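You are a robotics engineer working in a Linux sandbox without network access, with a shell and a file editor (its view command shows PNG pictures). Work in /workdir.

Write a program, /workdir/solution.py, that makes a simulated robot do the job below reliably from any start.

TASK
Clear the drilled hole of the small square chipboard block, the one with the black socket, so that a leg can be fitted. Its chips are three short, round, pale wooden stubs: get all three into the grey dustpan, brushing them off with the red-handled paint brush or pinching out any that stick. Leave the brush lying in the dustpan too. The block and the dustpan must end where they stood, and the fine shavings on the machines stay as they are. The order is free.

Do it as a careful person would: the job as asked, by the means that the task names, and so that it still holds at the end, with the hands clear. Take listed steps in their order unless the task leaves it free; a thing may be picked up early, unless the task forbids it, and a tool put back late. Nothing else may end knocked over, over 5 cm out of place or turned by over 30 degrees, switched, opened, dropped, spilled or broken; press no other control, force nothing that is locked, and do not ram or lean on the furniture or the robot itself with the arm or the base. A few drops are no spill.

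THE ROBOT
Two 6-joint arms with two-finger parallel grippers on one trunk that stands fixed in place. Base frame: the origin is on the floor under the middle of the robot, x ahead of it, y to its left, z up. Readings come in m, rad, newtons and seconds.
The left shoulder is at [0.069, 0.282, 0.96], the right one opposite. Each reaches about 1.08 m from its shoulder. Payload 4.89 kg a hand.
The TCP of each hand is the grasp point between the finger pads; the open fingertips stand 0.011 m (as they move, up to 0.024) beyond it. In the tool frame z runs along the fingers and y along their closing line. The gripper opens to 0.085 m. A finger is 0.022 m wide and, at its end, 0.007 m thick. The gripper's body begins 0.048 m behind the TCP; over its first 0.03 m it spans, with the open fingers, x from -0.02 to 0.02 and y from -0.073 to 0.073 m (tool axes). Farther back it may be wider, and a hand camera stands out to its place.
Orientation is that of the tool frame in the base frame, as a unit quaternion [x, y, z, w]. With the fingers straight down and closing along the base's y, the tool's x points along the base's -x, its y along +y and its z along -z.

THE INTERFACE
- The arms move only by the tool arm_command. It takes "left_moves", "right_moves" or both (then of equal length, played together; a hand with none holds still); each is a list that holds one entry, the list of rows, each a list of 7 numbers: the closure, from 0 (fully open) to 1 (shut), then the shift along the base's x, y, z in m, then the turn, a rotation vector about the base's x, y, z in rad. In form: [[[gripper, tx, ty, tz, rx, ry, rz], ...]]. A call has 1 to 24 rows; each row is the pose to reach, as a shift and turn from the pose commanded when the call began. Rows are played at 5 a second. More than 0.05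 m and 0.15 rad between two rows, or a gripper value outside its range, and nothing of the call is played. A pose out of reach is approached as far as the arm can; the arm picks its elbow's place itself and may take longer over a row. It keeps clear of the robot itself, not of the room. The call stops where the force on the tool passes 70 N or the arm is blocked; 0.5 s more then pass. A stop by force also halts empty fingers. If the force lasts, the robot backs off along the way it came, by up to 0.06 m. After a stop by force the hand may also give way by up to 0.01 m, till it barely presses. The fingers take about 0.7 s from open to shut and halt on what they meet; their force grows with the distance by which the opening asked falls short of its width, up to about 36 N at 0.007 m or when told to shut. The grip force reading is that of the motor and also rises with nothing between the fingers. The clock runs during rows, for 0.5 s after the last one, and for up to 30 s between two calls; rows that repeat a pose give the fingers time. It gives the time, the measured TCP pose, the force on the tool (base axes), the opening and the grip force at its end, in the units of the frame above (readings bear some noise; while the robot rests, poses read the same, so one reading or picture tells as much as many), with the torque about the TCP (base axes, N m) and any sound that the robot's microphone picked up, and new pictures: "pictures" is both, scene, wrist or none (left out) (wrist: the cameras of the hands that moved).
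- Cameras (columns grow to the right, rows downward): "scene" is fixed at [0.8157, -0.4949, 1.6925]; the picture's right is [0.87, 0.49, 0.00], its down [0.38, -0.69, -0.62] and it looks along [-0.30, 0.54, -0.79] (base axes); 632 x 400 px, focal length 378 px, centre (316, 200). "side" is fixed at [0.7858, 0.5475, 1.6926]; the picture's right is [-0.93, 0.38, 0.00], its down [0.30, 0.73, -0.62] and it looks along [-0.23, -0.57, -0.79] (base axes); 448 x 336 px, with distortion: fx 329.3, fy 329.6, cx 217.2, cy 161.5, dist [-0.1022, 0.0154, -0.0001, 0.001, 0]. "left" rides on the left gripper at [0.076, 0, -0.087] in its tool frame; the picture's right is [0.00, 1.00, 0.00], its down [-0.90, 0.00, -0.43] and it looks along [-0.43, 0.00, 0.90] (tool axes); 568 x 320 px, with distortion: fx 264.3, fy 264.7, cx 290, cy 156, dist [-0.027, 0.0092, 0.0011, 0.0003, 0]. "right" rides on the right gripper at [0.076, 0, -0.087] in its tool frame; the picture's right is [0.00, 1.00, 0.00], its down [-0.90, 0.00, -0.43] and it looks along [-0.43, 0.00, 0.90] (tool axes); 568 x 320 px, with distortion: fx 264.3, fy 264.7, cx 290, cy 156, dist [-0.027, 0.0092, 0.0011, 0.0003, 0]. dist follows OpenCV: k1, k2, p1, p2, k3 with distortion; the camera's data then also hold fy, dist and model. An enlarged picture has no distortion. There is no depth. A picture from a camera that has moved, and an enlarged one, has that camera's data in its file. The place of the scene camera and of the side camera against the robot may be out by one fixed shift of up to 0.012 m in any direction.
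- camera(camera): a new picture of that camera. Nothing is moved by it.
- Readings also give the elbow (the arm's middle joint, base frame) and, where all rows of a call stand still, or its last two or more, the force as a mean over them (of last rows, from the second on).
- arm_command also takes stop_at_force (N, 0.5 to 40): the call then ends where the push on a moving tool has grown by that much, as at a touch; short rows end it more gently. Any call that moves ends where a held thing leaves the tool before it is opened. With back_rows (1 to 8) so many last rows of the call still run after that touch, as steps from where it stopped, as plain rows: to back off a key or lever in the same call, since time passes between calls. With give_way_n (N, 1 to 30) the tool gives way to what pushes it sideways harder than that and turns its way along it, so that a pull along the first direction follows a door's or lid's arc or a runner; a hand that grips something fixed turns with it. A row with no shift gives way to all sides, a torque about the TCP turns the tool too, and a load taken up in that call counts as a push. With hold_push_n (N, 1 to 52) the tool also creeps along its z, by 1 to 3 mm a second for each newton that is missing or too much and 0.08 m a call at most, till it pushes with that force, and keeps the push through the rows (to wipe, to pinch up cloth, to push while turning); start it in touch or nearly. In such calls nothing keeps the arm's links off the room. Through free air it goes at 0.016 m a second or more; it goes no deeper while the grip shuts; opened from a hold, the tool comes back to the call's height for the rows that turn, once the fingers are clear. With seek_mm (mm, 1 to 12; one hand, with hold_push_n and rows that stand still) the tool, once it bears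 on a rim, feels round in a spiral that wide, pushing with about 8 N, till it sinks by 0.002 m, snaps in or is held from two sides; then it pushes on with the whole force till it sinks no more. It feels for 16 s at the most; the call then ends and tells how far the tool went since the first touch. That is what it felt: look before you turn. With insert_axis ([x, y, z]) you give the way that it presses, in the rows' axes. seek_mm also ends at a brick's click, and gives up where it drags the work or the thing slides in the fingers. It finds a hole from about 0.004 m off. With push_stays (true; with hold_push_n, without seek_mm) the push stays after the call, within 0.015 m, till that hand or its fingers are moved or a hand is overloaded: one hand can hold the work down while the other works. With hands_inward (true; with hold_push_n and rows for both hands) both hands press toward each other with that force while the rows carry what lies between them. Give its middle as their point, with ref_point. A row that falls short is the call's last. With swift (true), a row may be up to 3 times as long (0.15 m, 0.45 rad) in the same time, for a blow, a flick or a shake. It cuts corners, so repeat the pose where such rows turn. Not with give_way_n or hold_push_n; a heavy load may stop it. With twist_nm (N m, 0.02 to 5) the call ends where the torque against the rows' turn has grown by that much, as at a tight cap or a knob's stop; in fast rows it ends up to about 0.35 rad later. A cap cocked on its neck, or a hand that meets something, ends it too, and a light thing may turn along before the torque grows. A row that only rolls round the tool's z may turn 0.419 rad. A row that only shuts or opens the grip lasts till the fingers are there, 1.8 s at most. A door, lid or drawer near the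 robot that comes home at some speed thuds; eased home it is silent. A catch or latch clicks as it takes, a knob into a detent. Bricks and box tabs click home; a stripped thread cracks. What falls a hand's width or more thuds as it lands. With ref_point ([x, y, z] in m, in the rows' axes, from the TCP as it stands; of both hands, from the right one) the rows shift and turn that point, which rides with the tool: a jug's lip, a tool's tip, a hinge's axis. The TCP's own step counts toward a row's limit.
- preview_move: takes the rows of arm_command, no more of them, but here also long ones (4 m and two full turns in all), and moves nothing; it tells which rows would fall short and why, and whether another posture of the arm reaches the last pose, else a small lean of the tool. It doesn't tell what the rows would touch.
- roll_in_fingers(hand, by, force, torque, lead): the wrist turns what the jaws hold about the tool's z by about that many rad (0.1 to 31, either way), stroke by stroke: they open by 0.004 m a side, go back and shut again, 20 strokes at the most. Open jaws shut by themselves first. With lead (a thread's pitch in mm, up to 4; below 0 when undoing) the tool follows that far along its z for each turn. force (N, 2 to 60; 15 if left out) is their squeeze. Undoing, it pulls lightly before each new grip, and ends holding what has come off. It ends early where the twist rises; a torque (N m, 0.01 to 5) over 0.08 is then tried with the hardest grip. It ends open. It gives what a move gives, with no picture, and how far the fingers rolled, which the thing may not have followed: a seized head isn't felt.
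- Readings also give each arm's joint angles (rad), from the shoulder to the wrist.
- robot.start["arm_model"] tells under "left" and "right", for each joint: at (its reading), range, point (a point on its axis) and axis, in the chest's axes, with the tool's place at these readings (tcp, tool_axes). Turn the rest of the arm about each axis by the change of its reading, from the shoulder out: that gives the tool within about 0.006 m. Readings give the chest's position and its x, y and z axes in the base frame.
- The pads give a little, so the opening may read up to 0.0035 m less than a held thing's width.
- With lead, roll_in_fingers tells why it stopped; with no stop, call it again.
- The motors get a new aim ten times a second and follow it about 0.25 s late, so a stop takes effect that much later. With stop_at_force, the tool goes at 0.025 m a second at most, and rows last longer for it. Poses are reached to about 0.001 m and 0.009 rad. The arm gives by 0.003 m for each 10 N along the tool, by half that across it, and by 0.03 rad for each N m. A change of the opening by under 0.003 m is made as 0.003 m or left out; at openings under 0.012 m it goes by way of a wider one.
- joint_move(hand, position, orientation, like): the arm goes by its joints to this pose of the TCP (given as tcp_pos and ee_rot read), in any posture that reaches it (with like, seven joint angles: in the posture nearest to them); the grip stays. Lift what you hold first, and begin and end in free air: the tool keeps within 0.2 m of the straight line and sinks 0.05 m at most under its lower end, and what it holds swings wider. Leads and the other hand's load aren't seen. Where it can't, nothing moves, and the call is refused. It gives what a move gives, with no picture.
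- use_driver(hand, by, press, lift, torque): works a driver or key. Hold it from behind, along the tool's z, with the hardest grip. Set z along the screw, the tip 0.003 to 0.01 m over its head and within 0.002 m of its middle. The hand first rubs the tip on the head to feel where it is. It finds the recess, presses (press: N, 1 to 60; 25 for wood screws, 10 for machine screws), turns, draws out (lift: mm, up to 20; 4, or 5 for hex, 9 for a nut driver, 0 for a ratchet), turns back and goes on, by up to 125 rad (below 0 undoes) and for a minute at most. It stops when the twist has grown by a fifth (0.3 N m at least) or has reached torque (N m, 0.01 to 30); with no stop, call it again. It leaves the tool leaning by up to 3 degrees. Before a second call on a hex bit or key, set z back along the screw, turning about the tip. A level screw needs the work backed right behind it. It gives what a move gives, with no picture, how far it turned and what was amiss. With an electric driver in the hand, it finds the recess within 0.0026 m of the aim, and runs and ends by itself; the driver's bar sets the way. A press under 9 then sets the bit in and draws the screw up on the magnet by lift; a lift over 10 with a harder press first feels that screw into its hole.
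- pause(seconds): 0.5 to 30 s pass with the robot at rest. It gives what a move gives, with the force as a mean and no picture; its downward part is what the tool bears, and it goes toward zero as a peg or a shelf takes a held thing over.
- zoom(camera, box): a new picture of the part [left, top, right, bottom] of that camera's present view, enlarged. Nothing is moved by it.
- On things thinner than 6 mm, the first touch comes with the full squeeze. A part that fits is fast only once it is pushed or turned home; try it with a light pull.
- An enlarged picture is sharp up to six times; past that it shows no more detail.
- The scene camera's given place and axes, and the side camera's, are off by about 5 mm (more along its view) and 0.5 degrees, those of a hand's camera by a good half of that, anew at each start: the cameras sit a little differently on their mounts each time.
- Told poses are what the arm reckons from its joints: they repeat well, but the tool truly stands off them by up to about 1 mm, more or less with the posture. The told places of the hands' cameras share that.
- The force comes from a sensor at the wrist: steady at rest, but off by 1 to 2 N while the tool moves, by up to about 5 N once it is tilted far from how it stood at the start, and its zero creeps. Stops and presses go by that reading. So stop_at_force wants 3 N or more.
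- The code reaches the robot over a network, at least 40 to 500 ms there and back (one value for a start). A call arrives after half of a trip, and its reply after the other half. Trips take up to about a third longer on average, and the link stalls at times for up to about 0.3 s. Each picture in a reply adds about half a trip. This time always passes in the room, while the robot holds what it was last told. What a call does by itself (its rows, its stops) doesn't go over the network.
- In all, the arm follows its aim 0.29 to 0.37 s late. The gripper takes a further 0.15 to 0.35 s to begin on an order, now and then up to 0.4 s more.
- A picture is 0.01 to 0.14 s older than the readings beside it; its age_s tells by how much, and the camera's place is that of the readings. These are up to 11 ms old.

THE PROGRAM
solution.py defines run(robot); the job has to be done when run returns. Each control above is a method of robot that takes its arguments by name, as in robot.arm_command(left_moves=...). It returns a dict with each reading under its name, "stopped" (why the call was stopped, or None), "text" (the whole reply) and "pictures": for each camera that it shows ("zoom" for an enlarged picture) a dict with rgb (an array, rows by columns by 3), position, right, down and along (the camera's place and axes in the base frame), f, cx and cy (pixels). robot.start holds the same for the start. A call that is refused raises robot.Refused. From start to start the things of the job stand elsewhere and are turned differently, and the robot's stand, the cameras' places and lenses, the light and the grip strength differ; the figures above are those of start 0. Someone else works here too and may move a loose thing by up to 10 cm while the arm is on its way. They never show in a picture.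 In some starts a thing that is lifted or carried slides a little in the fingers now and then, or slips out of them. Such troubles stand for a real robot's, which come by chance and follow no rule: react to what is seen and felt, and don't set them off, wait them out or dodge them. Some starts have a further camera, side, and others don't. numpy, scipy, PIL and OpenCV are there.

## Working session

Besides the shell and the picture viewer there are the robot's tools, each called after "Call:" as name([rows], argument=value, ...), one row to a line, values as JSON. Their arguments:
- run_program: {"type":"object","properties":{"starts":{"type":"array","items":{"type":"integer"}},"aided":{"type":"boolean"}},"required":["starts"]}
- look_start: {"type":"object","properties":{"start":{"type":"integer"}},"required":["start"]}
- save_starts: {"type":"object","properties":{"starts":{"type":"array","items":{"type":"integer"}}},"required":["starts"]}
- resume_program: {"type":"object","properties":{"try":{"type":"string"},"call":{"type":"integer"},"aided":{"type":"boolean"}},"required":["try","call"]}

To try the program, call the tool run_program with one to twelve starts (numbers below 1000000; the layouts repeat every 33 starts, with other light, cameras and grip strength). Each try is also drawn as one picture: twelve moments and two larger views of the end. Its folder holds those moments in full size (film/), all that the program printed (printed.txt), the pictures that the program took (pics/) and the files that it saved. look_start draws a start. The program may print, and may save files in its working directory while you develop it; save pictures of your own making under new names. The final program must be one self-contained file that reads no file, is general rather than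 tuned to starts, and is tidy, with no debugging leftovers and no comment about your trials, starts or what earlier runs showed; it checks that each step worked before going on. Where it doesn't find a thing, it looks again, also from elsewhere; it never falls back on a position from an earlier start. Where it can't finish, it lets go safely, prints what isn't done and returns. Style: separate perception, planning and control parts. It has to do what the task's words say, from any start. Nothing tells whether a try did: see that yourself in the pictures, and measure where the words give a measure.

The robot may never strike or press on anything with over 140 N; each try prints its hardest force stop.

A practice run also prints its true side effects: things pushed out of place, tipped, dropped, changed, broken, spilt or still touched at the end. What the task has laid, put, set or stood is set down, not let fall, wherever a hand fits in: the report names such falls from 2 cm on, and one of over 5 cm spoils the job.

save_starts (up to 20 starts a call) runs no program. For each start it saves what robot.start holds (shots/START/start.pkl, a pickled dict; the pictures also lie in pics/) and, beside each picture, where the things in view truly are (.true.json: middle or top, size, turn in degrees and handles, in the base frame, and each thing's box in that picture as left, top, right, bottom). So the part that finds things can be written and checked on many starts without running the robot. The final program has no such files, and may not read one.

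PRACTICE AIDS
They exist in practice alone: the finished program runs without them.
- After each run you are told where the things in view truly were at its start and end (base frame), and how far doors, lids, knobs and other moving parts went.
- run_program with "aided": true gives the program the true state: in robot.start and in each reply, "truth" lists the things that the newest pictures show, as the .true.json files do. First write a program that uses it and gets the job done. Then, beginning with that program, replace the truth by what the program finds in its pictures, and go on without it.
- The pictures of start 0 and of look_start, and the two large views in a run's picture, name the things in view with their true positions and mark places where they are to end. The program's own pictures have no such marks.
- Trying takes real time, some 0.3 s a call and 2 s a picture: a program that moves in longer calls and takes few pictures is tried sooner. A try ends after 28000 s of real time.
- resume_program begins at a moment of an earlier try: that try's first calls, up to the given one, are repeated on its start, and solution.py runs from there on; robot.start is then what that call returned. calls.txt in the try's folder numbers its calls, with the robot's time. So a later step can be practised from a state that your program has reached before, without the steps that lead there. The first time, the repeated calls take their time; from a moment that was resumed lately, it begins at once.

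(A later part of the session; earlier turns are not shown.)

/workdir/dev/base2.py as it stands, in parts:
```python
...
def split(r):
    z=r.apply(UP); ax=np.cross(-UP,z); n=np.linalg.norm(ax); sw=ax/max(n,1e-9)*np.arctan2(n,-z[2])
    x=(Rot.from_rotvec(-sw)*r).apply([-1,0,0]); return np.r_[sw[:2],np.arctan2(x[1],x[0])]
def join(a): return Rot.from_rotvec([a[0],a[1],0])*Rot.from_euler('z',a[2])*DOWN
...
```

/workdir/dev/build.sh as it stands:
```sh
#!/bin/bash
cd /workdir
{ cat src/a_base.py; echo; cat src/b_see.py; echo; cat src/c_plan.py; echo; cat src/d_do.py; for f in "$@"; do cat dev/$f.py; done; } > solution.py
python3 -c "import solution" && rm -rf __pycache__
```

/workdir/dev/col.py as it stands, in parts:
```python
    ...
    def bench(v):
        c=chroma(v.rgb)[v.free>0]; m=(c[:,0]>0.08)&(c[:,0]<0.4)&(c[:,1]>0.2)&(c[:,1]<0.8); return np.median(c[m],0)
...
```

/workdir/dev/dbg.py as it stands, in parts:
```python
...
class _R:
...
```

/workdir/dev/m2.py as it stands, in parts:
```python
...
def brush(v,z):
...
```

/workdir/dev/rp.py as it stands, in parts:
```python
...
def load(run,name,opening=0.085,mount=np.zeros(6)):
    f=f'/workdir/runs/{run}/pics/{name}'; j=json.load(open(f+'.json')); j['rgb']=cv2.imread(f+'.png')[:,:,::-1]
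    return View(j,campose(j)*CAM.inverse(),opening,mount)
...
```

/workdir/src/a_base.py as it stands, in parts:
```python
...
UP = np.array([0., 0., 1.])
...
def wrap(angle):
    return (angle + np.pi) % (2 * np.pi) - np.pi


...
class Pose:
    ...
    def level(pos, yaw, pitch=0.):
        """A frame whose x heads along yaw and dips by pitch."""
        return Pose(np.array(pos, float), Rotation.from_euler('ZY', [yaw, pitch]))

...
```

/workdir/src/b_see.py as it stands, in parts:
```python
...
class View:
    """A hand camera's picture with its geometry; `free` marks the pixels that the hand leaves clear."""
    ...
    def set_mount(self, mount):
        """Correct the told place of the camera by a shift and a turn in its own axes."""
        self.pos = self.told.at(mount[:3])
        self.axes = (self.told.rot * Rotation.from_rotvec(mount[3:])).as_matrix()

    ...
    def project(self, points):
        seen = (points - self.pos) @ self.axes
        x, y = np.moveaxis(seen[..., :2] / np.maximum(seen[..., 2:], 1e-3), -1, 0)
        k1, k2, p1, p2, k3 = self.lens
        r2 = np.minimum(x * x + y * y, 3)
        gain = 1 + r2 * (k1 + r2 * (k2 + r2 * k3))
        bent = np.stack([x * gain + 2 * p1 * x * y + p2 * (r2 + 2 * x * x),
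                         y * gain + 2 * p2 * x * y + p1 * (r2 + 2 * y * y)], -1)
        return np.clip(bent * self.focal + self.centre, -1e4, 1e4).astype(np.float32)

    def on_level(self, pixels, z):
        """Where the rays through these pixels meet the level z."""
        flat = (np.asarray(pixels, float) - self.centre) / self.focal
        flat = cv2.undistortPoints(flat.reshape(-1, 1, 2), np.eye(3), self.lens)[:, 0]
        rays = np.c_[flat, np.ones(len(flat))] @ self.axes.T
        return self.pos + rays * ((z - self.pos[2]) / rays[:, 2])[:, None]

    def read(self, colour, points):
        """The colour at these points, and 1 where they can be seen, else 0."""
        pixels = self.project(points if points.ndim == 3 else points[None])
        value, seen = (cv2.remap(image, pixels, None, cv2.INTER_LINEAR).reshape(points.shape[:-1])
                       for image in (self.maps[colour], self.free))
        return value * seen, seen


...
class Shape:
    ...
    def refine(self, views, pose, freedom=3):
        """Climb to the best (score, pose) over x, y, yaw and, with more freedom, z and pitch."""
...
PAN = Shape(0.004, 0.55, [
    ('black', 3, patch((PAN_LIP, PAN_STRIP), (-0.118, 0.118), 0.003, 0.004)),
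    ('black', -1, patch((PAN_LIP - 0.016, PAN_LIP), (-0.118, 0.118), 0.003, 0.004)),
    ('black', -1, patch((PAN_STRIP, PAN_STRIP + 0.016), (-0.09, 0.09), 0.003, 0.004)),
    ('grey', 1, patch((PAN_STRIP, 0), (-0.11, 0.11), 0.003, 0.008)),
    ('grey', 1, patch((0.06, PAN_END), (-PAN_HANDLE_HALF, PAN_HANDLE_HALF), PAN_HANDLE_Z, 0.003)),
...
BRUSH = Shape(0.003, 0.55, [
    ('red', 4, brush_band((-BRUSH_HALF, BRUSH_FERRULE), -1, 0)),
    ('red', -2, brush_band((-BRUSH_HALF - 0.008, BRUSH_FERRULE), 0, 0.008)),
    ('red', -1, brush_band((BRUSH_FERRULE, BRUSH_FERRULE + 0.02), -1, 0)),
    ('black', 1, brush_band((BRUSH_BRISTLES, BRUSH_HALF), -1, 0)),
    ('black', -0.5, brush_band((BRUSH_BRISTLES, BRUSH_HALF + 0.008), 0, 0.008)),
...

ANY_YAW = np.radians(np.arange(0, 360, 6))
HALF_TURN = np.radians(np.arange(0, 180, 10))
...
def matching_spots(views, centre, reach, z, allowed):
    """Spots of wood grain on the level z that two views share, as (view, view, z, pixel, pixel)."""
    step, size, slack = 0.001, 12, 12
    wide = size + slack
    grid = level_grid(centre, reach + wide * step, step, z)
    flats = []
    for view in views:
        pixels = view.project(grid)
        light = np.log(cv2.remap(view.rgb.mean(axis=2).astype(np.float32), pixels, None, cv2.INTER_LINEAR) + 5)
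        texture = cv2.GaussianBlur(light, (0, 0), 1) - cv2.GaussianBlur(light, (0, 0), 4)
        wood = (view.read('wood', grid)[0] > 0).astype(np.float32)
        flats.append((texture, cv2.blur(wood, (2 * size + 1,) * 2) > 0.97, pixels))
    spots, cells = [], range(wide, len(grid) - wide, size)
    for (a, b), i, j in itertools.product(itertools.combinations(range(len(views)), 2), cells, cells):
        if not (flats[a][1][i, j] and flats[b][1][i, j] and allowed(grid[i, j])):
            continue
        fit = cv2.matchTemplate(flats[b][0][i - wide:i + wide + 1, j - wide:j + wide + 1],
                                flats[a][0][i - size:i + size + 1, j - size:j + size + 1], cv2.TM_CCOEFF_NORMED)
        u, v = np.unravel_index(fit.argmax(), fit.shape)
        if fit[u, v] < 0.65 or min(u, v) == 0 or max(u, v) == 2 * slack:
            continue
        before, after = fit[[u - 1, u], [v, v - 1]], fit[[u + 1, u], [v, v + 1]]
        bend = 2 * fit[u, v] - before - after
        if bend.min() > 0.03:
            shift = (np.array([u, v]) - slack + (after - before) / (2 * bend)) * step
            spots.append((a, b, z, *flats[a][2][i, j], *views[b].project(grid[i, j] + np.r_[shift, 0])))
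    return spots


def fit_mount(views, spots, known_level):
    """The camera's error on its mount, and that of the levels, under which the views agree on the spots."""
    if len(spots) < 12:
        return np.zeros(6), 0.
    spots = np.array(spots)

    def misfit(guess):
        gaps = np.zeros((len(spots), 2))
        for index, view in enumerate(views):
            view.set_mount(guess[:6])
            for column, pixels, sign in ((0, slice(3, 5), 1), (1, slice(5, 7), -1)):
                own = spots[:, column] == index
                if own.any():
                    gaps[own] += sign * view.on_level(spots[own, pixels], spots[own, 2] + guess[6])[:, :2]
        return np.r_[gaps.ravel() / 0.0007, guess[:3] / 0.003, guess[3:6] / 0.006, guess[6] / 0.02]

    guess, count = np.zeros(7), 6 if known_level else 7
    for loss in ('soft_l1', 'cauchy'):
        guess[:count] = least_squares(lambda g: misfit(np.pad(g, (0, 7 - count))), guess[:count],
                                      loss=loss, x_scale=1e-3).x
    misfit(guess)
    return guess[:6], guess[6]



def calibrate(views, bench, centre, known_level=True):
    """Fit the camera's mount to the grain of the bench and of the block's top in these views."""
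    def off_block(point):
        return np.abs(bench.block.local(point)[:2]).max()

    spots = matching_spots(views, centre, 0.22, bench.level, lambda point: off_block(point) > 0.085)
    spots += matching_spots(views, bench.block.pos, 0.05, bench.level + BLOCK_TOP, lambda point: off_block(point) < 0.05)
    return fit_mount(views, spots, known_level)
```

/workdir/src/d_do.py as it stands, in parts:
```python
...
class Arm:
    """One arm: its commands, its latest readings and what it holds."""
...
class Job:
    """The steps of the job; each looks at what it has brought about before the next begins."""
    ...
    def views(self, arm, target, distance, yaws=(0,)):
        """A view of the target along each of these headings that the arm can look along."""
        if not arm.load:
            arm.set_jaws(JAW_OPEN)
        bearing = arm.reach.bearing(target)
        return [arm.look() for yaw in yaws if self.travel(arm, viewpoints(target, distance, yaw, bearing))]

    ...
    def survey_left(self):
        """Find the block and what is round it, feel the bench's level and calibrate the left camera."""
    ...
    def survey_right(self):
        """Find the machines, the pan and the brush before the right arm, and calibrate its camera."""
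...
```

```bash
cd /workdir; python3 - <<'E'
import re
s=open('src/b_see.py').read()
a=s.index('def fit_mount'); b=s.index('def calibrate')
s=s[:a]+'''def fit_mount(views, spots, known_level):
    """The camera's error on its mount, and that of the levels, under which the views agree on the spots."""
    if len(spots) < 12:
        return np.zeros(6), 0.
    spots = np.array(spots)
    pairs = {(a, b): spots[(spots[:, 0] == a) & (spots[:, 1] == b)] for a, b in spots[:, :2].astype(int)}
    likely = np.array([0.002, 0.002, 0.003, 0.004, 0.004, 0.004, 0 if known_level else 0.02])

    def gaps(guess):
        error = guess * likely
        for view in views:
            view.set_mount(error[:6])
        return np.vstack([views[b].project(views[a].on_level(own[:, 3:5], own[:, 2] + error[6])) - own[:, 5:]
                          for (a, b), own in pairs.items()])

    guess = np.zeros(7)
    for tolerance in (8, 4, 2, 1, 1):
        weights = 1 / (1 + (gaps(guess) ** 2).sum(axis=1, keepdims=True) / tolerance ** 2)
        weights *= np.sqrt(SPOT_TRUST / (weights ** 2).sum())
        guess = least_squares(lambda g, weights=weights: np.r_[(weights * gaps(g)).ravel(), g], guess).x
    gaps(guess)
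    return (guess * likely)[:6], (guess * likely)[6]


'''+s[b:]+'\n'
s=s.replace("return np.clip(bent * self.focal + self.centre, -1e4, 1e4).astype(np.float32)","return np.clip(bent * self.focal + self.centre, -1e4, 1e4)")
s=s.replace("pixels = self.project(points if points.ndim == 3 else points[None])","pixels = self.project(points if points.ndim == 3 else points[None]).astype(np.float32)")
s=s.replace("        pixels = view.project(grid)\n","        pixels = view.project(grid).astype(np.float32)\n")
s=s.replace("ANY_YAW = ","SPOT_TRUST = 40\nANY_YAW = ")
open('src/b_see.py','w').write(s)
E
cat > dev/rec.py <<'E'

# ---------------- development: record views ----------------
import pickle as _pickle
_V = []; _tag = ['']
_look = Arm.look
def _lk(self):
    rep = self.robot.camera(camera=self.side)
    _V.append(dict(rep['pictures'][self.side], tag=_tag[0], side=self.side, tcp=self.pose.pos, q=self.pose.rot.as_quat(), width=self.opening, truth=rep.get('truth'), mount=self.mount, load=bool(self.load)))
    class One:
        def camera(s, **k): return rep
    r, self.robot = self.robot, One()
    try: return _look(self)
    finally: self.robot = r
Arm.look = _lk
def run(robot):
    robot = _R(robot); j = Job(robot)
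    try:
        _tag[0] = 'SL'; j.survey_left()
        _tag[0] = 'SR'; j.survey_right()
        print('mounts', np.round(j.left.mount * 1e3, 1), np.round(j.right.mount * 1e3, 1))
        _tag[0] = 'brush'; j.views(j.right, j.bench.brush.pos, 0.22, (0,))
        _tag[0] = 'pan'; j.views(j.left, j.bench.pan.pos, 0.38, (0,))
        _tag[0] = 'stub'; j.views(j.left, j.bench.block.pos + 0.02 * UP, 0.17, (0,))
    finally:
        _pickle.dump(dict(views=_V, truth=_T, level=j.bench.level), open('views.pkl', 'wb'))
E
dev/build.sh dbg rec
```

```text
(no output)
```

Call:
run_program(starts=[24,0,2,4,5,13,17,27], aided=true)

```text
start 24: the program ran to its end; ended at 59 s after 29 calls; force stops 0; side effects: none; picture: runs/022_start24/film.png
truly, at the start (base frame, m): wooden dowel middle [0.72, 0.316, 0.939], turned -90.0 degrees; dustpan top [0.67, 0.006, 0.905], turned -90.0 degrees; wooden dowel middle [0.72, 0.276, 0.923], turned -90.0 degrees; wooden dowel middle [0.68, 0.316, 0.923], turned -90.0 degrees; oil brush middle [0.68, -0.219, 0.908], turned -17.0 degrees; dustpan middle [0.67, 0.044, 0.932], turned -90.0 degrees; pine filler strip middle [0.615, -0.404, 0.909], turned -93.0 degrees; leg socket middle [0.72, 0.316, 0.925], slid to 0.0 (shut 0.0, open 0.012); leg block middle [0.72, 0.316, 0.909], turned -90.0 degrees; arbor press ram middle [0.93, -0.1, 1.102], slid to -0.0 (shut 0.0, open 0.068); arbor press lever middle [0.911, -0.154, 1.315], turned to -0.0 degrees (shut 0.0, open 70.0)
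truly, at the end (base frame, m): wooden dowel middle [0.72, 0.316, 0.939], turned -90.0 degrees; dustpan top [0.67, 0.006, 0.905], turned -90.0 degrees; wooden dowel middle [0.72, 0.276, 0.923], turned -90.0 degrees; wooden dowel middle [0.68, 0.316, 0.923], turned -90.0 degrees; oil brush middle [0.68, -0.219, 0.908], turned -17.0 degrees; leg socket middle [0.72, 0.316, 0.925], slid to 0.0 (shut 0.0, open 0.012); leg block middle [0.72, 0.316, 0.909], turned -90.0 degrees; hinge borer switch middle [0.932, 0.45, 0.994], turned to -0.0 degrees (shut 0.0, open 50.0); dustpan middle [0.67, 0.044, 0.932], turned -90.0 degrees; pine filler strip middle [0.615, -0.404, 0.909], turned -93.0 degrees; cup bit middle [0.895, 0.64, 1.05], turned to 0.0 degrees (shut 0.0, open 360.0); hinge borer cord middle [1.117, 0.399, 0.932]; hinge borer head middle [0.903, 0.64, 1.212], slid to -0.0 (shut 0.0, open 0.075); hinge borer plug middle [1.179, 0.34, 1.03], turned -90.0 degrees
truly, parts that move: leg socket slides from 0 (shut) to 12 (open) mm: 0 at the start, 0 to 0 on the way, 0 at the end; arbor press ram slides from 0 (shut) to 68 (open) mm: -0 at the start, -0 to -0 on the way, -0 at the end; arbor press lever turns from 0 (shut) to 70 (open) degrees: -0 at the start, -0 to -0 on the way, -0 at the end; hinge borer switch turns from 0 (shut) to 50 (open) degrees: -0 at the start, -0 to -0 on the way, -0 at the end; hinge borer lever turns from 0 (shut) to 45 (open) degrees: -0 at the start, -0 to -0 on the way, -0 at the end; cup bit turns from 0 (shut) to 360 (open) degrees: 0 at the start, 0 to 0 on the way, 0 at the end; hinge borer head slides from 0 (shut) to 75 (open) mm: -0 at the start, -0 to -0 on the way, -0 at the end; sanding disc turns from 0 (shut) to 360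 (open) degrees: 0 at the start, 0 to 0 on the way, 0 at the end
#14 t29 c11 survey_left level 0.8996 block (720 315 900 y-0 p-0) T(720 316 909 y-90 t0) stubs (719 316 939 y90 p-0) (719 273 923 y90 p-0) (678 316 923 y90 p-0) edge (567 347 900 y-1 p-0) mach 5
#21 t44 c2 survey_right brush (677 -218 900 y-17 p-0) T(680 -219 908 y-17 t0) pan (668 46 900 y90 p-0) mach (610 397 900 y-1 p-0) (800 -96 900 y-1 p-0) (722 -526 900 y-0 p-0)
mounts [ 0.8  3.7  1.   3.4 -4.7 -2.5] [ 0.6 -1.7 -0.4  3.1  1.2  0.2]

start 0: the program ran to its end; ended at 71 s after 29 calls; force stops 0; side effects: none; picture: runs/022_start0/film.png
truly, at the start (base frame, m): wooden dowel middle [0.72, 0.314, 0.939], turned -90.0 degrees; dustpan top [0.67, 0.004, 0.905], turned -90.0 degrees; wooden dowel middle [0.72, 0.274, 0.923], turned -90.0 degrees; wooden dowel middle [0.68, 0.314, 0.923], turned -90.0 degrees; oil brush middle [0.677, -0.247, 0.908], turned 3.0 degrees; leg socket middle [0.72, 0.314, 0.925], slid to 0.0 (shut 0.0, open 0.012); leg block middle [0.72, 0.314, 0.909], turned -90.0 degrees; dustpan middle [0.67, 0.042, 0.932], turned -90.0 degrees
truly, at the end (base frame, m): wooden dowel middle [0.72, 0.314, 0.939], turned -90.0 degrees; dustpan top [0.67, 0.004, 0.905], turned -90.0 degrees; wooden dowel middle [0.72, 0.274, 0.923], turned -90.0 degrees; wooden dowel middle [0.68, 0.314, 0.923], turned -90.0 degrees; oil brush middle [0.677, -0.247, 0.908], turned 3.0 degrees; leg socket middle [0.72, 0.314, 0.925], slid to 0.0 (shut 0.0, open 0.012); leg block middle [0.72, 0.314, 0.909], turned -90.0 degrees; dustpan middle [0.67, 0.042, 0.932], turned -90.0 degrees; cup bit middle [0.895, 0.64, 1.05], turned to 0.0 degrees (shut 0.0, open 360.0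); hinge borer cord middle [1.117, 0.399, 0.932]; pine filler strip middle [0.615, -0.406, 0.909], turned -93.0 degrees; hinge borer head middle [0.903, 0.64, 1.212], slid to -0.0 (shut 0.0, open 0.075); hinge borer plug middle [1.179, 0.34, 1.03], turned -90.0 degrees
truly, parts that move: leg socket slides from 0 (shut) to 12 (open) mm: 0 at the start, 0 to 0 on the way, 0 at the end; hinge borer lever turns from 0 (shut) to 45 (open) degrees: -0 at the start, -0 to -0 on the way, -0 at the end; hinge borer switch turns from 0 (shut) to 50 (open) degrees: -0 at the start, -0 to -0 on the way, -0 at the end; hinge borer head slides from 0 (shut) to 75 (open) mm: -0 at the start, -0 to -0 on the way, -0 at the end; cup bit turns from 0 (shut) to 360 (open) degrees: 0 at the start, 0 to 0 on the way, 0 at the end; sanding disc turns from 0 (shut) to 360 (open) degrees: 0 at the start, 0 to 0 on the way, 0 at the end; arbor press lever turns from 0 (shut) to 70 (open) degrees: -0 at the start, -0 to -0 on the way, -0 at the end; arbor press ram slides from 0 (shut) to 68 (open) mm: -0 at the start, -0 to -0 on the way, -0 at the end
#14 t35 c11 survey_left level 0.9015 block (720 315 901 y2 p-0) T(720 314 909 y-90 t0) stubs (720 315 940 y90 p-0) (720 272 924 y90 p-0) (679 314 924 y90 p-0) edge (570 293 901 y1 p-0) mach 5
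#21 t52 c2 survey_right brush (675 -246 901 y3 p-0) T(677 -247 908 y3 t0) pan (670 45 901 y90 p-0) mach (614 399 901 y-2 p-0) (801 -99 901 y-1 p-0) (722 -524 901 y-0 p-0)
mounts [-1.5 -3.2 -0.9 -2.   0.2  0.7] [ 0.1 -0.9 -0.5  0.6  1.2  0.6]

start 2: the program ran to its end; ended at 63 s after 29 calls; force stops 0; side effects: none; picture: runs/022_start2/film.png
truly, at the start (base frame, m): wooden dowel middle [0.82, 0.247, 0.939], turned -90.0 degrees; dustpan top [0.77, -0.063, 0.905], turned -90.0 degrees; wooden dowel middle [0.82, 0.207, 0.923], turned -90.0 degrees; wooden dowel middle [0.78, 0.247, 0.923], turned -90.0 degrees; oil brush middle [1.006, -0.272, 0.908], turned 165.0 degrees; leg socket middle [0.82, 0.247, 0.925], slid to 0.0 (shut 0.0, open 0.012); leg block middle [0.82, 0.247, 0.909], turned -90.0 degrees; dustpan middle [0.77, -0.025, 0.932], turned -90.0 degrees; pine filler strip middle [0.715, -0.473, 0.909], turned -93.0 degrees
truly, at the end (base frame, m): wooden dowel middle [0.82, 0.247, 0.939], turned -90.0 degrees; dustpan top [0.77, -0.063, 0.905], turned -90.0 degrees; wooden dowel middle [0.82, 0.207, 0.923], turned -90.0 degrees; wooden dowel middle [0.78, 0.247, 0.923], turned -90.0 degrees; oil brush middle [1.006, -0.272, 0.908], turned 165.0 degrees; leg socket middle [0.82, 0.247, 0.925], slid to 0.0 (shut 0.0, open 0.012); leg block middle [0.82, 0.247, 0.909], turned -90.0 degrees; hinge borer switch middle [1.032, 0.45, 0.994], turned to -0.0 degrees (shut 0.0, open 50.0); dustpan middle [0.77, -0.025, 0.932], turned -90.0 degrees; arbor press ram middle [1.03, -0.1, 1.102], slid to -0.0 (shut 0.0, open 0.068); hinge borer cord middle [1.217, 0.399, 0.932]; cup bit middle [0.995, 0.64, 1.05], turned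 to 0.0 degrees (shut 0.0, open 360.0); pine filler strip middle [0.715, -0.473, 0.909], turned -93.0 degrees; hinge borer plug middle [1.279, 0.34, 1.03], turned -90.0 degrees
truly, parts that move: leg socket slides from 0 (shut) to 12 (open) mm: 0 at the start, 0 to 0 on the way, 0 at the end; hinge borer switch turns from 0 (shut) to 50 (open) degrees: -0 at the start, -0 to -0 on the way, -0 at the end; arbor press ram slides from 0 (shut) to 68 (open) mm: -0 at the start, -0 to -0 on the way, -0 at the end; cup bit turns from 0 (shut) to 360 (open) degrees: 0 at the start, 0 to 0 on the way, 0 at the end; arbor press lever turns from 0 (shut) to 70 (open) degrees: -0 at the start, -0 to -0 on the way, -0 at the end; sanding disc turns from 0 (shut) to 360 (open) degrees: 0 at the start, 0 to 0 on the way, 0 at the end; disc sander switch turns from 0 (shut) to 50 (open) degrees: -0 at the start, -0 to -0 on the way, -0 at the end
#14 t30 c11 survey_left level 0.9003 block (821 247 900 y-1 p-0) T(820 247 909 y-90 t0) stubs (819 246 939 y90 p-0) (818 206 923 y90 p-0) (779 246 923 y90 p-0) edge (671 243 900 y1 p-0) mach 5
#21 t46 c2 survey_right brush (1009 -274 900 y164 p-0) T(1006 -272 908 y165 t0) pan (770 -23 900 y90 p-0) mach (719 393 900 y1 p-0) (904 -95 900 y-5 p-0) (822 -518 900 y0 p-0)
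mounts [ 1.7  0.5  0.1 -1.4  1.  -0.2] [ 0.5 -0.8 -0.2  1.6  1.   0.1]

start 4: the program ran to its end; ended at 71 s after 27 calls; force stops 0; side effects: none; picture: runs/022_start4/film.png
truly, at the start (base frame, m): wooden dowel middle [0.77, 0.226, 0.939], turned -90.0 degrees; dustpan top [0.72, -0.084, 0.905], turned -90.0 degrees; wooden dowel middle [0.77, 0.186, 0.923], turned -90.0 degrees; wooden dowel middle [0.73, 0.226, 0.923], turned -90.0 degrees; oil brush middle [0.869, -0.316, 0.908], turned 176.0 degrees; leg socket middle [0.77, 0.226, 0.925], slid to 0.0 (shut 0.0, open 0.012); leg block middle [0.77, 0.226, 0.909], turned -90.0 degrees; dustpan middle [0.72, -0.046, 0.932], turned -90.0 degrees
truly, at the end (base frame, m): wooden dowel middle [0.77, 0.226, 0.939], turned -90.0 degrees; dustpan top [0.72, -0.084, 0.905], turned -90.0 degrees; wooden dowel middle [0.77, 0.186, 0.923], turned -90.0 degrees; wooden dowel middle [0.73, 0.226, 0.923], turned -90.0 degrees; oil brush middle [0.869, -0.316, 0.908], turned 176.0 degrees; leg socket middle [0.77, 0.226, 0.925], slid to 0.0 (shut 0.0, open 0.012); leg block middle [0.77, 0.226, 0.909], turned -90.0 degrees; hinge borer switch middle [0.982, 0.45, 0.994], turned to -0.0 degrees (shut 0.0, open 50.0); dustpan middle [0.72, -0.046, 0.932], turned -90.0 degrees; arbor press ram middle [0.98, -0.1, 1.102], slid to -0.0 (shut 0.0, open 0.068); hinge borer cord middle [1.167, 0.399, 0.932]; pine filler strip middle [0.665, -0.494, 0.909], turned -93.0 degrees; cup bit middle [0.945, 0.64, 1.05], turned to 0.0 degrees (shut 0.0, open 360.0); hinge borer plug middle [1.229, 0.34, 1.03], turned -90.0 degrees
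truly, parts that move: leg socket slides from 0 (shut) to 12 (open) mm: 0 at the start, 0 to 0 on the way, 0 at the end; hinge borer switch turns from 0 (shut) to 50 (open) degrees: -0 at the start, -0 to -0 on the way, -0 at the end; arbor press ram slides from 0 (shut) to 68 (open) mm: -0 at the start, -0 to -0 on the way, -0 at the end; cup bit turns from 0 (shut) to 360 (open) degrees: 0 at the start, 0 to 0 on the way, 0 at the end; arbor press lever turns from 0 (shut) to 70 (open) degrees: -0 at the start, -0 to -0 on the way, -0 at the end; sanding disc turns from 0 (shut) to 360 (open) degrees: 0 at the start, 0 to 0 on the way, 0 at the end; disc sander switch turns from 0 (shut) to 50 (open) degrees: -0 at the start, -0 to -0 on the way, -0 at the end
#14 t35 c11 survey_left level 0.9004 block (771 226 900 y-1 p-0) T(770 226 909 y-90 t0) stubs (769 225 939 y90 p-0) (728 225 923 y90 p-0) (769 183 923 y90 p-0) edge (619 207 900 y0 p-0) mach 5
#21 t53 c2 survey_right brush (874 -316 900 y176 p-0) T(869 -316 908 y176 t0) pan (718 -46 900 y90 p-0) mach (665 396 900 y2 p-0) (851 -93 900 y-4 p-0) (772 -520 900 y0 p-0)
mounts [-0.6  2.4  0.8 -1.3 -1.3 -0.5] [-0.4  2.1  0.4 -3.3 -0.7 -0.2]

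start 5: the program ran to its end; ended at 60 s after 29 calls; force stops 0; side effects: none; picture: runs/022_start5/film.png
truly, at the start (base frame, m): wooden dowel middle [0.82, 0.32, 0.939], turned -90.0 degrees; dustpan top [0.77, 0.01, 0.905], turned -90.0 degrees; wooden dowel middle [0.82, 0.28, 0.923], turned -90.0 degrees; wooden dowel middle [0.78, 0.32, 0.923], turned -90.0 degrees; oil brush middle [0.865, -0.269, 0.908], turned -164.0 degrees; leg socket middle [0.82, 0.32, 0.925], slid to 0.0 (shut 0.0, open 0.012); leg block middle [0.82, 0.32, 0.909], turned -90.0 degrees; dustpan middle [0.77, 0.048, 0.932], turned -90.0 degrees
truly, at the end (base frame, m): wooden dowel middle [0.82, 0.32, 0.939], turned -90.0 degrees; dustpan top [0.77, 0.01, 0.905], turned -90.0 degrees; wooden dowel middle [0.82, 0.28, 0.923], turned -90.0 degrees; wooden dowel middle [0.78, 0.32, 0.923], turned -90.0 degrees; oil brush middle [0.865, -0.269, 0.908], turned -164.0 degrees; leg socket middle [0.82, 0.32, 0.925], slid to 0.0 (shut 0.0, open 0.012); leg block middle [0.82, 0.32, 0.909], turned -90.0 degrees; hinge borer switch middle [1.032, 0.5, 0.994], turned to -0.0 degrees (shut 0.0, open 50.0); dustpan middle [0.77, 0.048, 0.932], turned -90.0 degrees; hinge borer cord middle [1.217, 0.449, 0.932]; cup bit middle [0.995, 0.69, 1.05], turned to 0.0 degrees (shut 0.0, open 360.0); arbor press ram middle [1.03, -0.05, 1.102], slid to -0.0 (shut 0.0, open 0.068)
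truly, parts that move: leg socket slides from 0 (shut) to 12 (open) mm: 0 at the start, 0 to 0 on the way, 0 at the end; hinge borer switch turns from 0 (shut) to 50 (open) degrees: -0 at the start, -0 to -0 on the way, -0 at the end; cup bit turns from 0 (shut) to 360 (open) degrees: 0 at the start, 0 to 0 on the way, 0 at the end; arbor press ram slides from 0 (shut) to 68 (open) mm: -0 at the start, -0 to -0 on the way, -0 at the end; hinge borer head slides from 0 (shut) to 75 (open) mm: -0 at the start, -0 to -0 on the way, -0 at the end; sanding disc turns from 0 (shut) to 360 (open) degrees: 0 at the start, 0 to 0 on the way, 0 at the end; arbor press lever turns from 0 (shut) to 70 (open) degrees: -0 at the start, -0 to -0 on the way, -0 at the end; disc sander switch turns from 0 (shut) to 50 (open) degrees: -0 at the start, -0 to -0 on the way, -0 at the end
#14 t30 c11 survey_left level 0.9009 block (822 319 901 y90 p-0) T(820 320 909 y-90 t0) stubs (820 320 940 y91 p-0) (820 278 924 y91 p-0) (779 319 924 y90 p-0) edge (670 338 901 y0 p-0) mach 5
#21 t43 c2 survey_right brush (871 -267 901 y-165 p-0) T(865 -269 908 y-164 t0) pan (769 49 901 y90 p-0) mach (715 449 901 y0 p-0) (906 -42 901 y-6 p-0) (822 -475 901 y-0 p-0)
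mounts [ 1.9 -0.   0.1  1.2  0.1 -0.7] [-2.1 -1.3 -0.4  2.  -3.5 -0.3]

start 13: the program ran to its end; ended at 55 s after 27 calls; force stops 0; side effects: none; picture: runs/022_start13/film.png
truly, at the start (base frame, m): wooden dowel middle [0.82, 0.316, 0.939], turned -90.0 degrees; dustpan top [0.77, 0.017, 0.905], turned -98.0 degrees; wooden dowel middle [0.82, 0.276, 0.923], turned -90.0 degrees; wooden dowel middle [0.78, 0.316, 0.923], turned -90.0 degrees; oil brush middle [0.963, -0.261, 0.908], turned 172.0 degrees; leg socket middle [0.82, 0.316, 0.925], slid to 0.0 (shut 0.0, open 0.012); leg block middle [0.82, 0.316, 0.909], turned -90.0 degrees
truly, at the end (base frame, m): wooden dowel middle [0.82, 0.316, 0.939], turned -90.0 degrees; dustpan top [0.77, 0.017, 0.905], turned -98.0 degrees; wooden dowel middle [0.82, 0.276, 0.923], turned -90.0 degrees; wooden dowel middle [0.78, 0.316, 0.923], turned -90.0 degrees; oil brush middle [0.963, -0.261, 0.908], turned 172.0 degrees; leg socket middle [0.82, 0.316, 0.925], slid to 0.0 (shut 0.0, open 0.012); leg block middle [0.82, 0.316, 0.909], turned -90.0 degrees; hinge borer switch middle [1.032, 0.5, 0.994], turned to -0.0 degrees (shut 0.0, open 50.0); dustpan middle [0.775, 0.055, 0.932], turned -98.0 degrees; cup bit middle [0.995, 0.69, 1.05], turned to 0.0 degrees (shut 0.0, open 360.0); arbor press ram middle [1.03, -0.05, 1.102], slid to -0.0 (shut 0.0, open 0.068)
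truly, parts that move: leg socket slides from 0 (shut) to 12 (open) mm: 0 at the start, 0 to 0 on the way, 0 at the end; hinge borer switch turns from 0 (shut) to 50 (open) degrees: -0 at the start, -0 to -0 on the way, -0 at the end; cup bit turns from 0 (shut) to 360 (open) degrees: 0 at the start, 0 to 0 on the way, 0 at the end; arbor press ram slides from 0 (shut) to 68 (open) mm: -0 at the start, -0 to -0 on the way, -0 at the end; hinge borer head slides from 0 (shut) to 75 (open) mm: -0 at the start, -0 to -0 on the way, -0 at the end; sanding disc turns from 0 (shut) to 360 (open) degrees: 0 at the start, 0 to 0 on the way, 0 at the end; arbor press lever turns from 0 (shut) to 70 (open) degrees: -0 at the start, -0 to -0 on the way, -0 at the end
#14 t29 c10 survey_left level 0.9007 block (821 315 901 y86 p-0) T(820 316 909 y-90 t0) stubs (819 315 940 y91 p-0) (819 274 924 y90 p-0) (779 315 924 y88 p-0) edge (671 293 901 y1 p-0) mach 5
#21 t42 c2 survey_right brush (973 -264 901 y172 p-0) T(963 -261 908 y172 t0) pan (786 54 901 y82 p-0) mach (743 449 901 y-0 p-0) (905 -49 901 y-0 p-0) (824 -475 901 y0 p-0)
mounts [-0.2  2.6  1.2 -0.7  0.  -0. ] [ 1.6 -0.   0.1 -0.6  2.8  0.3]

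start 17: the program ran to its end; ended at 66 s after 27 calls; force stops 0; side effects: none; picture: runs/022_start17/film.png
truly, at the start (base frame, m): wooden dowel middle [0.77, 0.35, 0.939], turned -90.0 degrees; dustpan top [0.72, 0.04, 0.905], turned -90.0 degrees; wooden dowel middle [0.77, 0.31, 0.923], turned -90.0 degrees; wooden dowel middle [0.73, 0.35, 0.923], turned -90.0 degrees; oil brush middle [0.885, -0.263, 0.908], turned 2.0 degrees; dustpan middle [0.72, 0.078, 0.932], turned -90.0 degrees; pine filler strip middle [0.665, -0.37, 0.909], turned -93.0 degrees; leg socket middle [0.77, 0.35, 0.925], slid to 0.0 (shut 0.0, open 0.012); leg block middle [0.77, 0.35, 0.909], turned -90.0 degrees; arbor press ram middle [0.98, -0.05, 1.102], slid to -0.0 (shut 0.0, open 0.068); arbor press lever middle [0.961, -0.104, 1.315], turned to -0.0 degrees (shut 0.0, open 70.0)
truly, at the end (base frame, m): wooden dowel middle [0.77, 0.35, 0.939], turned -90.0 degrees; dustpan top [0.72, 0.04, 0.905], turned -90.0 degrees; wooden dowel middle [0.77, 0.31, 0.923], turned -90.0 degrees; wooden dowel middle [0.73, 0.35, 0.923], turned -90.0 degrees; oil brush middle [0.885, -0.263, 0.908], turned 2.0 degrees; leg socket middle [0.77, 0.35, 0.925], slid to 0.0 (shut 0.0, open 0.012); leg block middle [0.77, 0.35, 0.909], turned -90.0 degrees; hinge borer switch middle [0.982, 0.5, 0.994], turned to -0.0 degrees (shut 0.0, open 50.0); dustpan middle [0.72, 0.078, 0.932], turned -90.0 degrees; cup bit middle [0.945, 0.69, 1.05], turned to 0.0 degrees (shut 0.0, open 360.0); pine filler strip middle [0.665, -0.37, 0.909], turned -93.0 degrees; hinge borer plug middle [1.229, 0.39, 1.03], turned -90.0 degrees; hinge borer head middle [0.953, 0.69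, 1.212], slid to -0.0 (shut 0.0, open 0.075)
truly, parts that move: leg socket slides from 0 (shut) to 12 (open) mm: 0 at the start, 0 to 0 on the way, 0 at the end; arbor press ram slides from 0 (shut) to 68 (open) mm: -0 at the start, -0 to -0 on the way, -0 at the end; arbor press lever turns from 0 (shut) to 70 (open) degrees: -0 at the start, -0 to -0 on the way, -0 at the end; hinge borer switch turns from 0 (shut) to 50 (open) degrees: -0 at the start, -0 to -0 on the way, -0 at the end; hinge borer lever turns from 0 (shut) to 45 (open) degrees: -0 at the start, -0 to -0 on the way, -0 at the end; cup bit turns from 0 (shut) to 360 (open) degrees: 0 at the start, 0 to 0 on the way, 0 at the end; hinge borer head slides from 0 (shut) to 75 (open) mm: -0 at the start, -0 to -0 on the way, -0 at the end; sanding disc turns from 0 (shut) to 360 (open) degrees: 0 at the start, 0 to 0 on the way, 0 at the end
#14 t34 c11 survey_left level 0.9007 block (771 348 901 y86 p-0) T(770 350 909 y-90 t0) stubs (770 349 940 y91 p-0) (769 308 924 y91 p-0) (729 349 924 y89 p-0) edge (621 314 901 y0 p-0) mach 5
#21 t51 c2 survey_right brush (885 -264 901 y2 p-0) T(885 -263 908 y2 t0) pan (722 77 901 y90 p-0) mach (664 445 901 y-1 p-0) (853 -50 901 y-1 p-0) (773 -470 901 y-0 p-0)
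mounts [ 0.3 -2.3 -0.9 -1.1  1.7  0.6] [-2.6 -0.8 -0.1 -0.7 -3.7 -0. ]

start 27: the program ran to its end; ended at 58 s after 29 calls; force stops 0; side effects: none; picture: runs/022_start27/film.png
truly, at the start (base frame, m): wooden dowel middle [0.72, 0.238, 0.939], turned -90.0 degrees; dustpan top [0.67, -0.072, 0.905], turned -90.0 degrees; wooden dowel middle [0.72, 0.198, 0.923], turned -90.0 degrees; wooden dowel middle [0.68, 0.238, 0.923], turned -90.0 degrees; oil brush middle [0.748, -0.329, 0.908], turned -175.0 degrees; leg socket middle [0.72, 0.238, 0.925], slid to 0.0 (shut 0.0, open 0.012); leg block middle [0.72, 0.238, 0.909], turned -90.0 degrees; dustpan middle [0.67, -0.034, 0.932], turned -90.0 degrees
truly, at the end (base frame, m): wooden dowel middle [0.72, 0.238, 0.939], turned -90.0 degrees; dustpan top [0.67, -0.072, 0.905], turned -90.0 degrees; wooden dowel middle [0.72, 0.198, 0.923], turned -90.0 degrees; wooden dowel middle [0.68, 0.238, 0.923], turned -90.0 degrees; oil brush middle [0.748, -0.329, 0.908], turned -175.0 degrees; leg socket middle [0.72, 0.238, 0.925], slid to 0.0 (shut 0.0, open 0.012); leg block middle [0.72, 0.238, 0.909], turned -90.0 degrees; hinge borer switch middle [0.932, 0.45, 0.994], turned to -0.0 degrees (shut 0.0, open 50.0); dustpan middle [0.67, -0.034, 0.932], turned -90.0 degrees; arbor press ram middle [0.93, -0.1, 1.102], slid to -0.0 (shut 0.0, open 0.068); pine filler strip middle [0.615, -0.482, 0.909], turned -93.0 degrees; hinge borer cord middle [1.117, 0.399, 0.932]; cup bit middle [0.895, 0.64, 1.05], turned to 0.0 degrees (shut 0.0, open 360.0)
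truly, parts that move: leg socket slides from 0 (shut) to 12 (open) mm: 0 at the start, 0 to 0 on the way, 0 at the end; hinge borer switch turns from 0 (shut) to 50 (open) degrees: -0 at the start, -0 to -0 on the way, -0 at the end; arbor press ram slides from 0 (shut) to 68 (open) mm: -0 at the start, -0 to -0 on the way, -0 at the end; cup bit turns from 0 (shut) to 360 (open) degrees: 0 at the start, 0 to 0 on the way, 0 at the end; arbor press lever turns from 0 (shut) to 70 (open) degrees: -0 at the start, -0 to -0 on the way, -0 at the end; sanding disc turns from 0 (shut) to 360 (open) degrees: 0 at the start, 0 to 0 on the way, 0 at the end; disc sander switch turns from 0 (shut) to 50 (open) degrees: -0 at the start, -0 to -0 on the way, -0 at the end
#14 t29 c10 survey_left level 0.8997 block (721 238 900 y-0 p-0) T(720 238 909 y-90 t0) stubs (719 237 939 y91 p-0) (719 196 923 y90 p-0) (679 237 923 y90 p-0) edge (570 238 900 y1 p-0) mach 5
#21 t43 c2 survey_right brush (753 -330 900 y-176 p-0) T(748 -329 908 y-175 t0) pan (670 -33 900 y90 p-0) mach (616 395 900 y1 p-0) (802 -95 900 y-4 p-0) (722 -523 900 y-0 p-0)
mounts [ 1.2 -1.  -0.2 -0.   7.6  3.2] [ 0.6 -1.  -0.2  2.1  1.  -0.1]
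```

```bash
cd /workdir; cat > dev/e1.py <<'E'
import pickle,glob,time,sys,json
exec(''.join(open('/workdir/src/'+f).read() for f in('a_base.py','b_see.py','c_plan.py')))
def mk(v,m=np.zeros(6)): return View(v,Pose(v['tcp'],Rotation.from_quat(v['q'])),v['width'],m)
def tp(T,n,dy=0,z=0.9,i=0): t=T[n][i]; return Pose.level([*t['centre'][:2],z],np.radians(t['yaw']+dy))
def e(m,t): return '(%3.0f %3.0f %2.0f|%.2f)'%(*((m.pose.pos-t.pos)[:2]*1e3),np.degrees(wrap(m.pose.yaw-t.yaw)),m.score)
def fmt(p): return 'None' if p is None else '(%.0f %.0f %.0f y%.1f p%.0f)'%(*(p.pos*1e3),np.degrees(p.yaw),np.degrees(p.pitch))
Y0=json.load(open('/workdir/dev/y0.json'))
def sets(pat='022'):
    for f in sorted(glob.glob(f'/workdir/runs/{pat}*/views.pkl')):
        yield int(f.split('start')[1].split('/')[0]), pickle.load(open(f,'rb'))
if __name__=='__main__':
  for s,d in sets():
    T=d['truth']; m=d['views'][-3]['mount']
    R=[v for v in d['views'] if v['tag'] in('SR','brush')]
    br,pn=tp(T,'brush'),tp(T,'dustpan',180)
    print(s,'lvl',round(d['level'],4),np.round(m*1e3,1),len(R))
    for name,mm in(('zero',np.zeros(6)),('fit ',m)):
        V=[mk(v,mm) for v in R]
        print('  ',name,'brush',*[e(BRUSH.refine([v],br),br) for v in V],'all',e(BRUSH.refine(V[:3],br),br),'pan',e(PAN.refine(V[2:3],pn),pn),e(PAN.refine(V[:3],pn),pn))
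E
python3 dev/e1.py
```

```text
0 lvl 0.9015 [ 0.1 -0.9 -0.5  0.6  1.2  0.6] 4
   zero brush ( -2   2 -0|0.86) ( -1  -1 -1|0.86) ( -0  -0 -0|0.84) (  3  -0 -0|0.83) all ( -1   0 -0|0.83) pan (  2   3  0|0.71) (  2   3 -0|0.71)
   fit  brush ( -4   1 -0|0.86) ( -2  -0 -1|0.86) ( -2   1  0|0.84) (  2   0 -0|0.83) all ( -2   0 -0|0.85) pan (  1   4  0|0.71) (  1   3  0|0.71)
13 lvl 0.9007 [0. 0. 0. 0. 0. 0.] 3
   zero brush (  9  -4  0|0.78) (  9  -5 -0|0.82) ( 10  -5 -0|0.83) all ( 10  -5 -1|0.82) pan (  3  -2 -0|0.69) (  0  -2  0|0.69)
   fit  brush (  9  -4  0|0.78) (  9  -5 -0|0.82) ( 10  -5 -0|0.83) all ( 10  -5 -1|0.82) pan (  3  -2 -0|0.69) (  0  -2  0|0.69)
17 lvl 0.9007 [0. 0. 0. 0. 0. 0.] 3
   zero brush ( -4   5  1|0.43) (  4   2  0|0.83) (  1   3  0|0.83) all (  1   3  0|0.67) pan (  2   4  0|0.72) (  2   3 -0|0.70)
   fit  brush ( -4   5  1|0.43) (  4   2  0|0.83) (  1   3  0|0.83) all (  1   3  0|0.67) pan (  2   4  0|0.72) (  2   3 -0|0.70)
2 lvl 0.9003 [ 0.5 -0.8 -0.2  1.6  1.   0.1] 4
   zero brush (  6  -1 -0|0.51) (  4  -2 -1|0.76) (  5  -3 -1|0.75) (  9  -1 -1|0.82) all (  5  -2 -1|0.77) pan (  2   1  0|0.86) (  0   1 -0|0.87)
   fit  brush (  4  -1 -1|0.51) (  3  -1 -1|0.76) (  3  -2 -1|0.75) (  8  -0 -1|0.82) all (  3  -1 -1|0.77) pan (  0   2  0|0.86) ( -1   1 -0|0.87)
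24 lvl 0.8996 [ 0.6 -1.7 -0.4  3.1  1.2  0.2] 4
   zero brush ( -3   4  0|0.86) ( -1  -1  1|0.85) (  0  -0  0|0.84) (  3  -1  1|0.84) all ( -1   0  1|0.80) pan (  1   1  0|0.71) ( -1   1  0|0.69)
   fit  brush ( -5   1  0|0.86) ( -3   1  1|0.86) ( -3   1  0|0.84) (  1  -0  1|0.85) all ( -3   1  0|0.85) pan ( -3   2  0|0.71) ( -2   2  0|0.71)
27 lvl 0.8997 [ 0.6 -1.  -0.2  2.1  1.  -0.1] 4
   zero brush (  5   1 -1|0.90) (  6  -3 -1|0.88) (  7  -2 -1|0.88) (  7  -2 -1|0.87) all (  6  -1 -1|0.85) pan (  2   0  0|0.84) (  1   1 -0|0.84)
   fit  brush (  4  -1 -1|0.90) (  4  -1 -1|0.88) (  5  -1 -1|0.88) (  6  -1 -0|0.86) all (  4  -1 -1|0.88) pan ( -0   1  0|0.84) (  0   1  0|0.85)
4 lvl 0.9004 [0. 0. 0. 0. 0. 0.] 3
   zero brush (  2  -4  0|0.88) (  2   3 -0|0.85) (  1  -0  1|0.81) all (  2  -1  0|0.78) pan ( -5   1  0|0.85) ( -5  -0  0|0.82)
   fit  brush (  2  -4  0|0.88) (  2   3 -0|0.85) (  1  -0  1|0.81) all (  2  -1  0|0.78) pan ( -5   1  0|0.85) ( -5  -0  0|0.82)
5 lvl 0.9009 [-2.1 -1.3 -0.4  2.  -3.5 -0.3] 4
   zero brush (  5   6  0|0.83) ( 10   2  1|0.84) (  8   6 -0|0.80) ( 10   6  1|0.45) all (  7   5  0|0.76) pan (  1   5  0|0.72) (  1   5 -0|0.68)
   fit  brush (  6   1  0|0.83) (  6   1  1|0.84) (  6   2 -0|0.80) (  6   3  1|0.45) all (  6   1  0|0.82) pan ( -1   1 -0|0.72) (  0   1 -0|0.70)
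```

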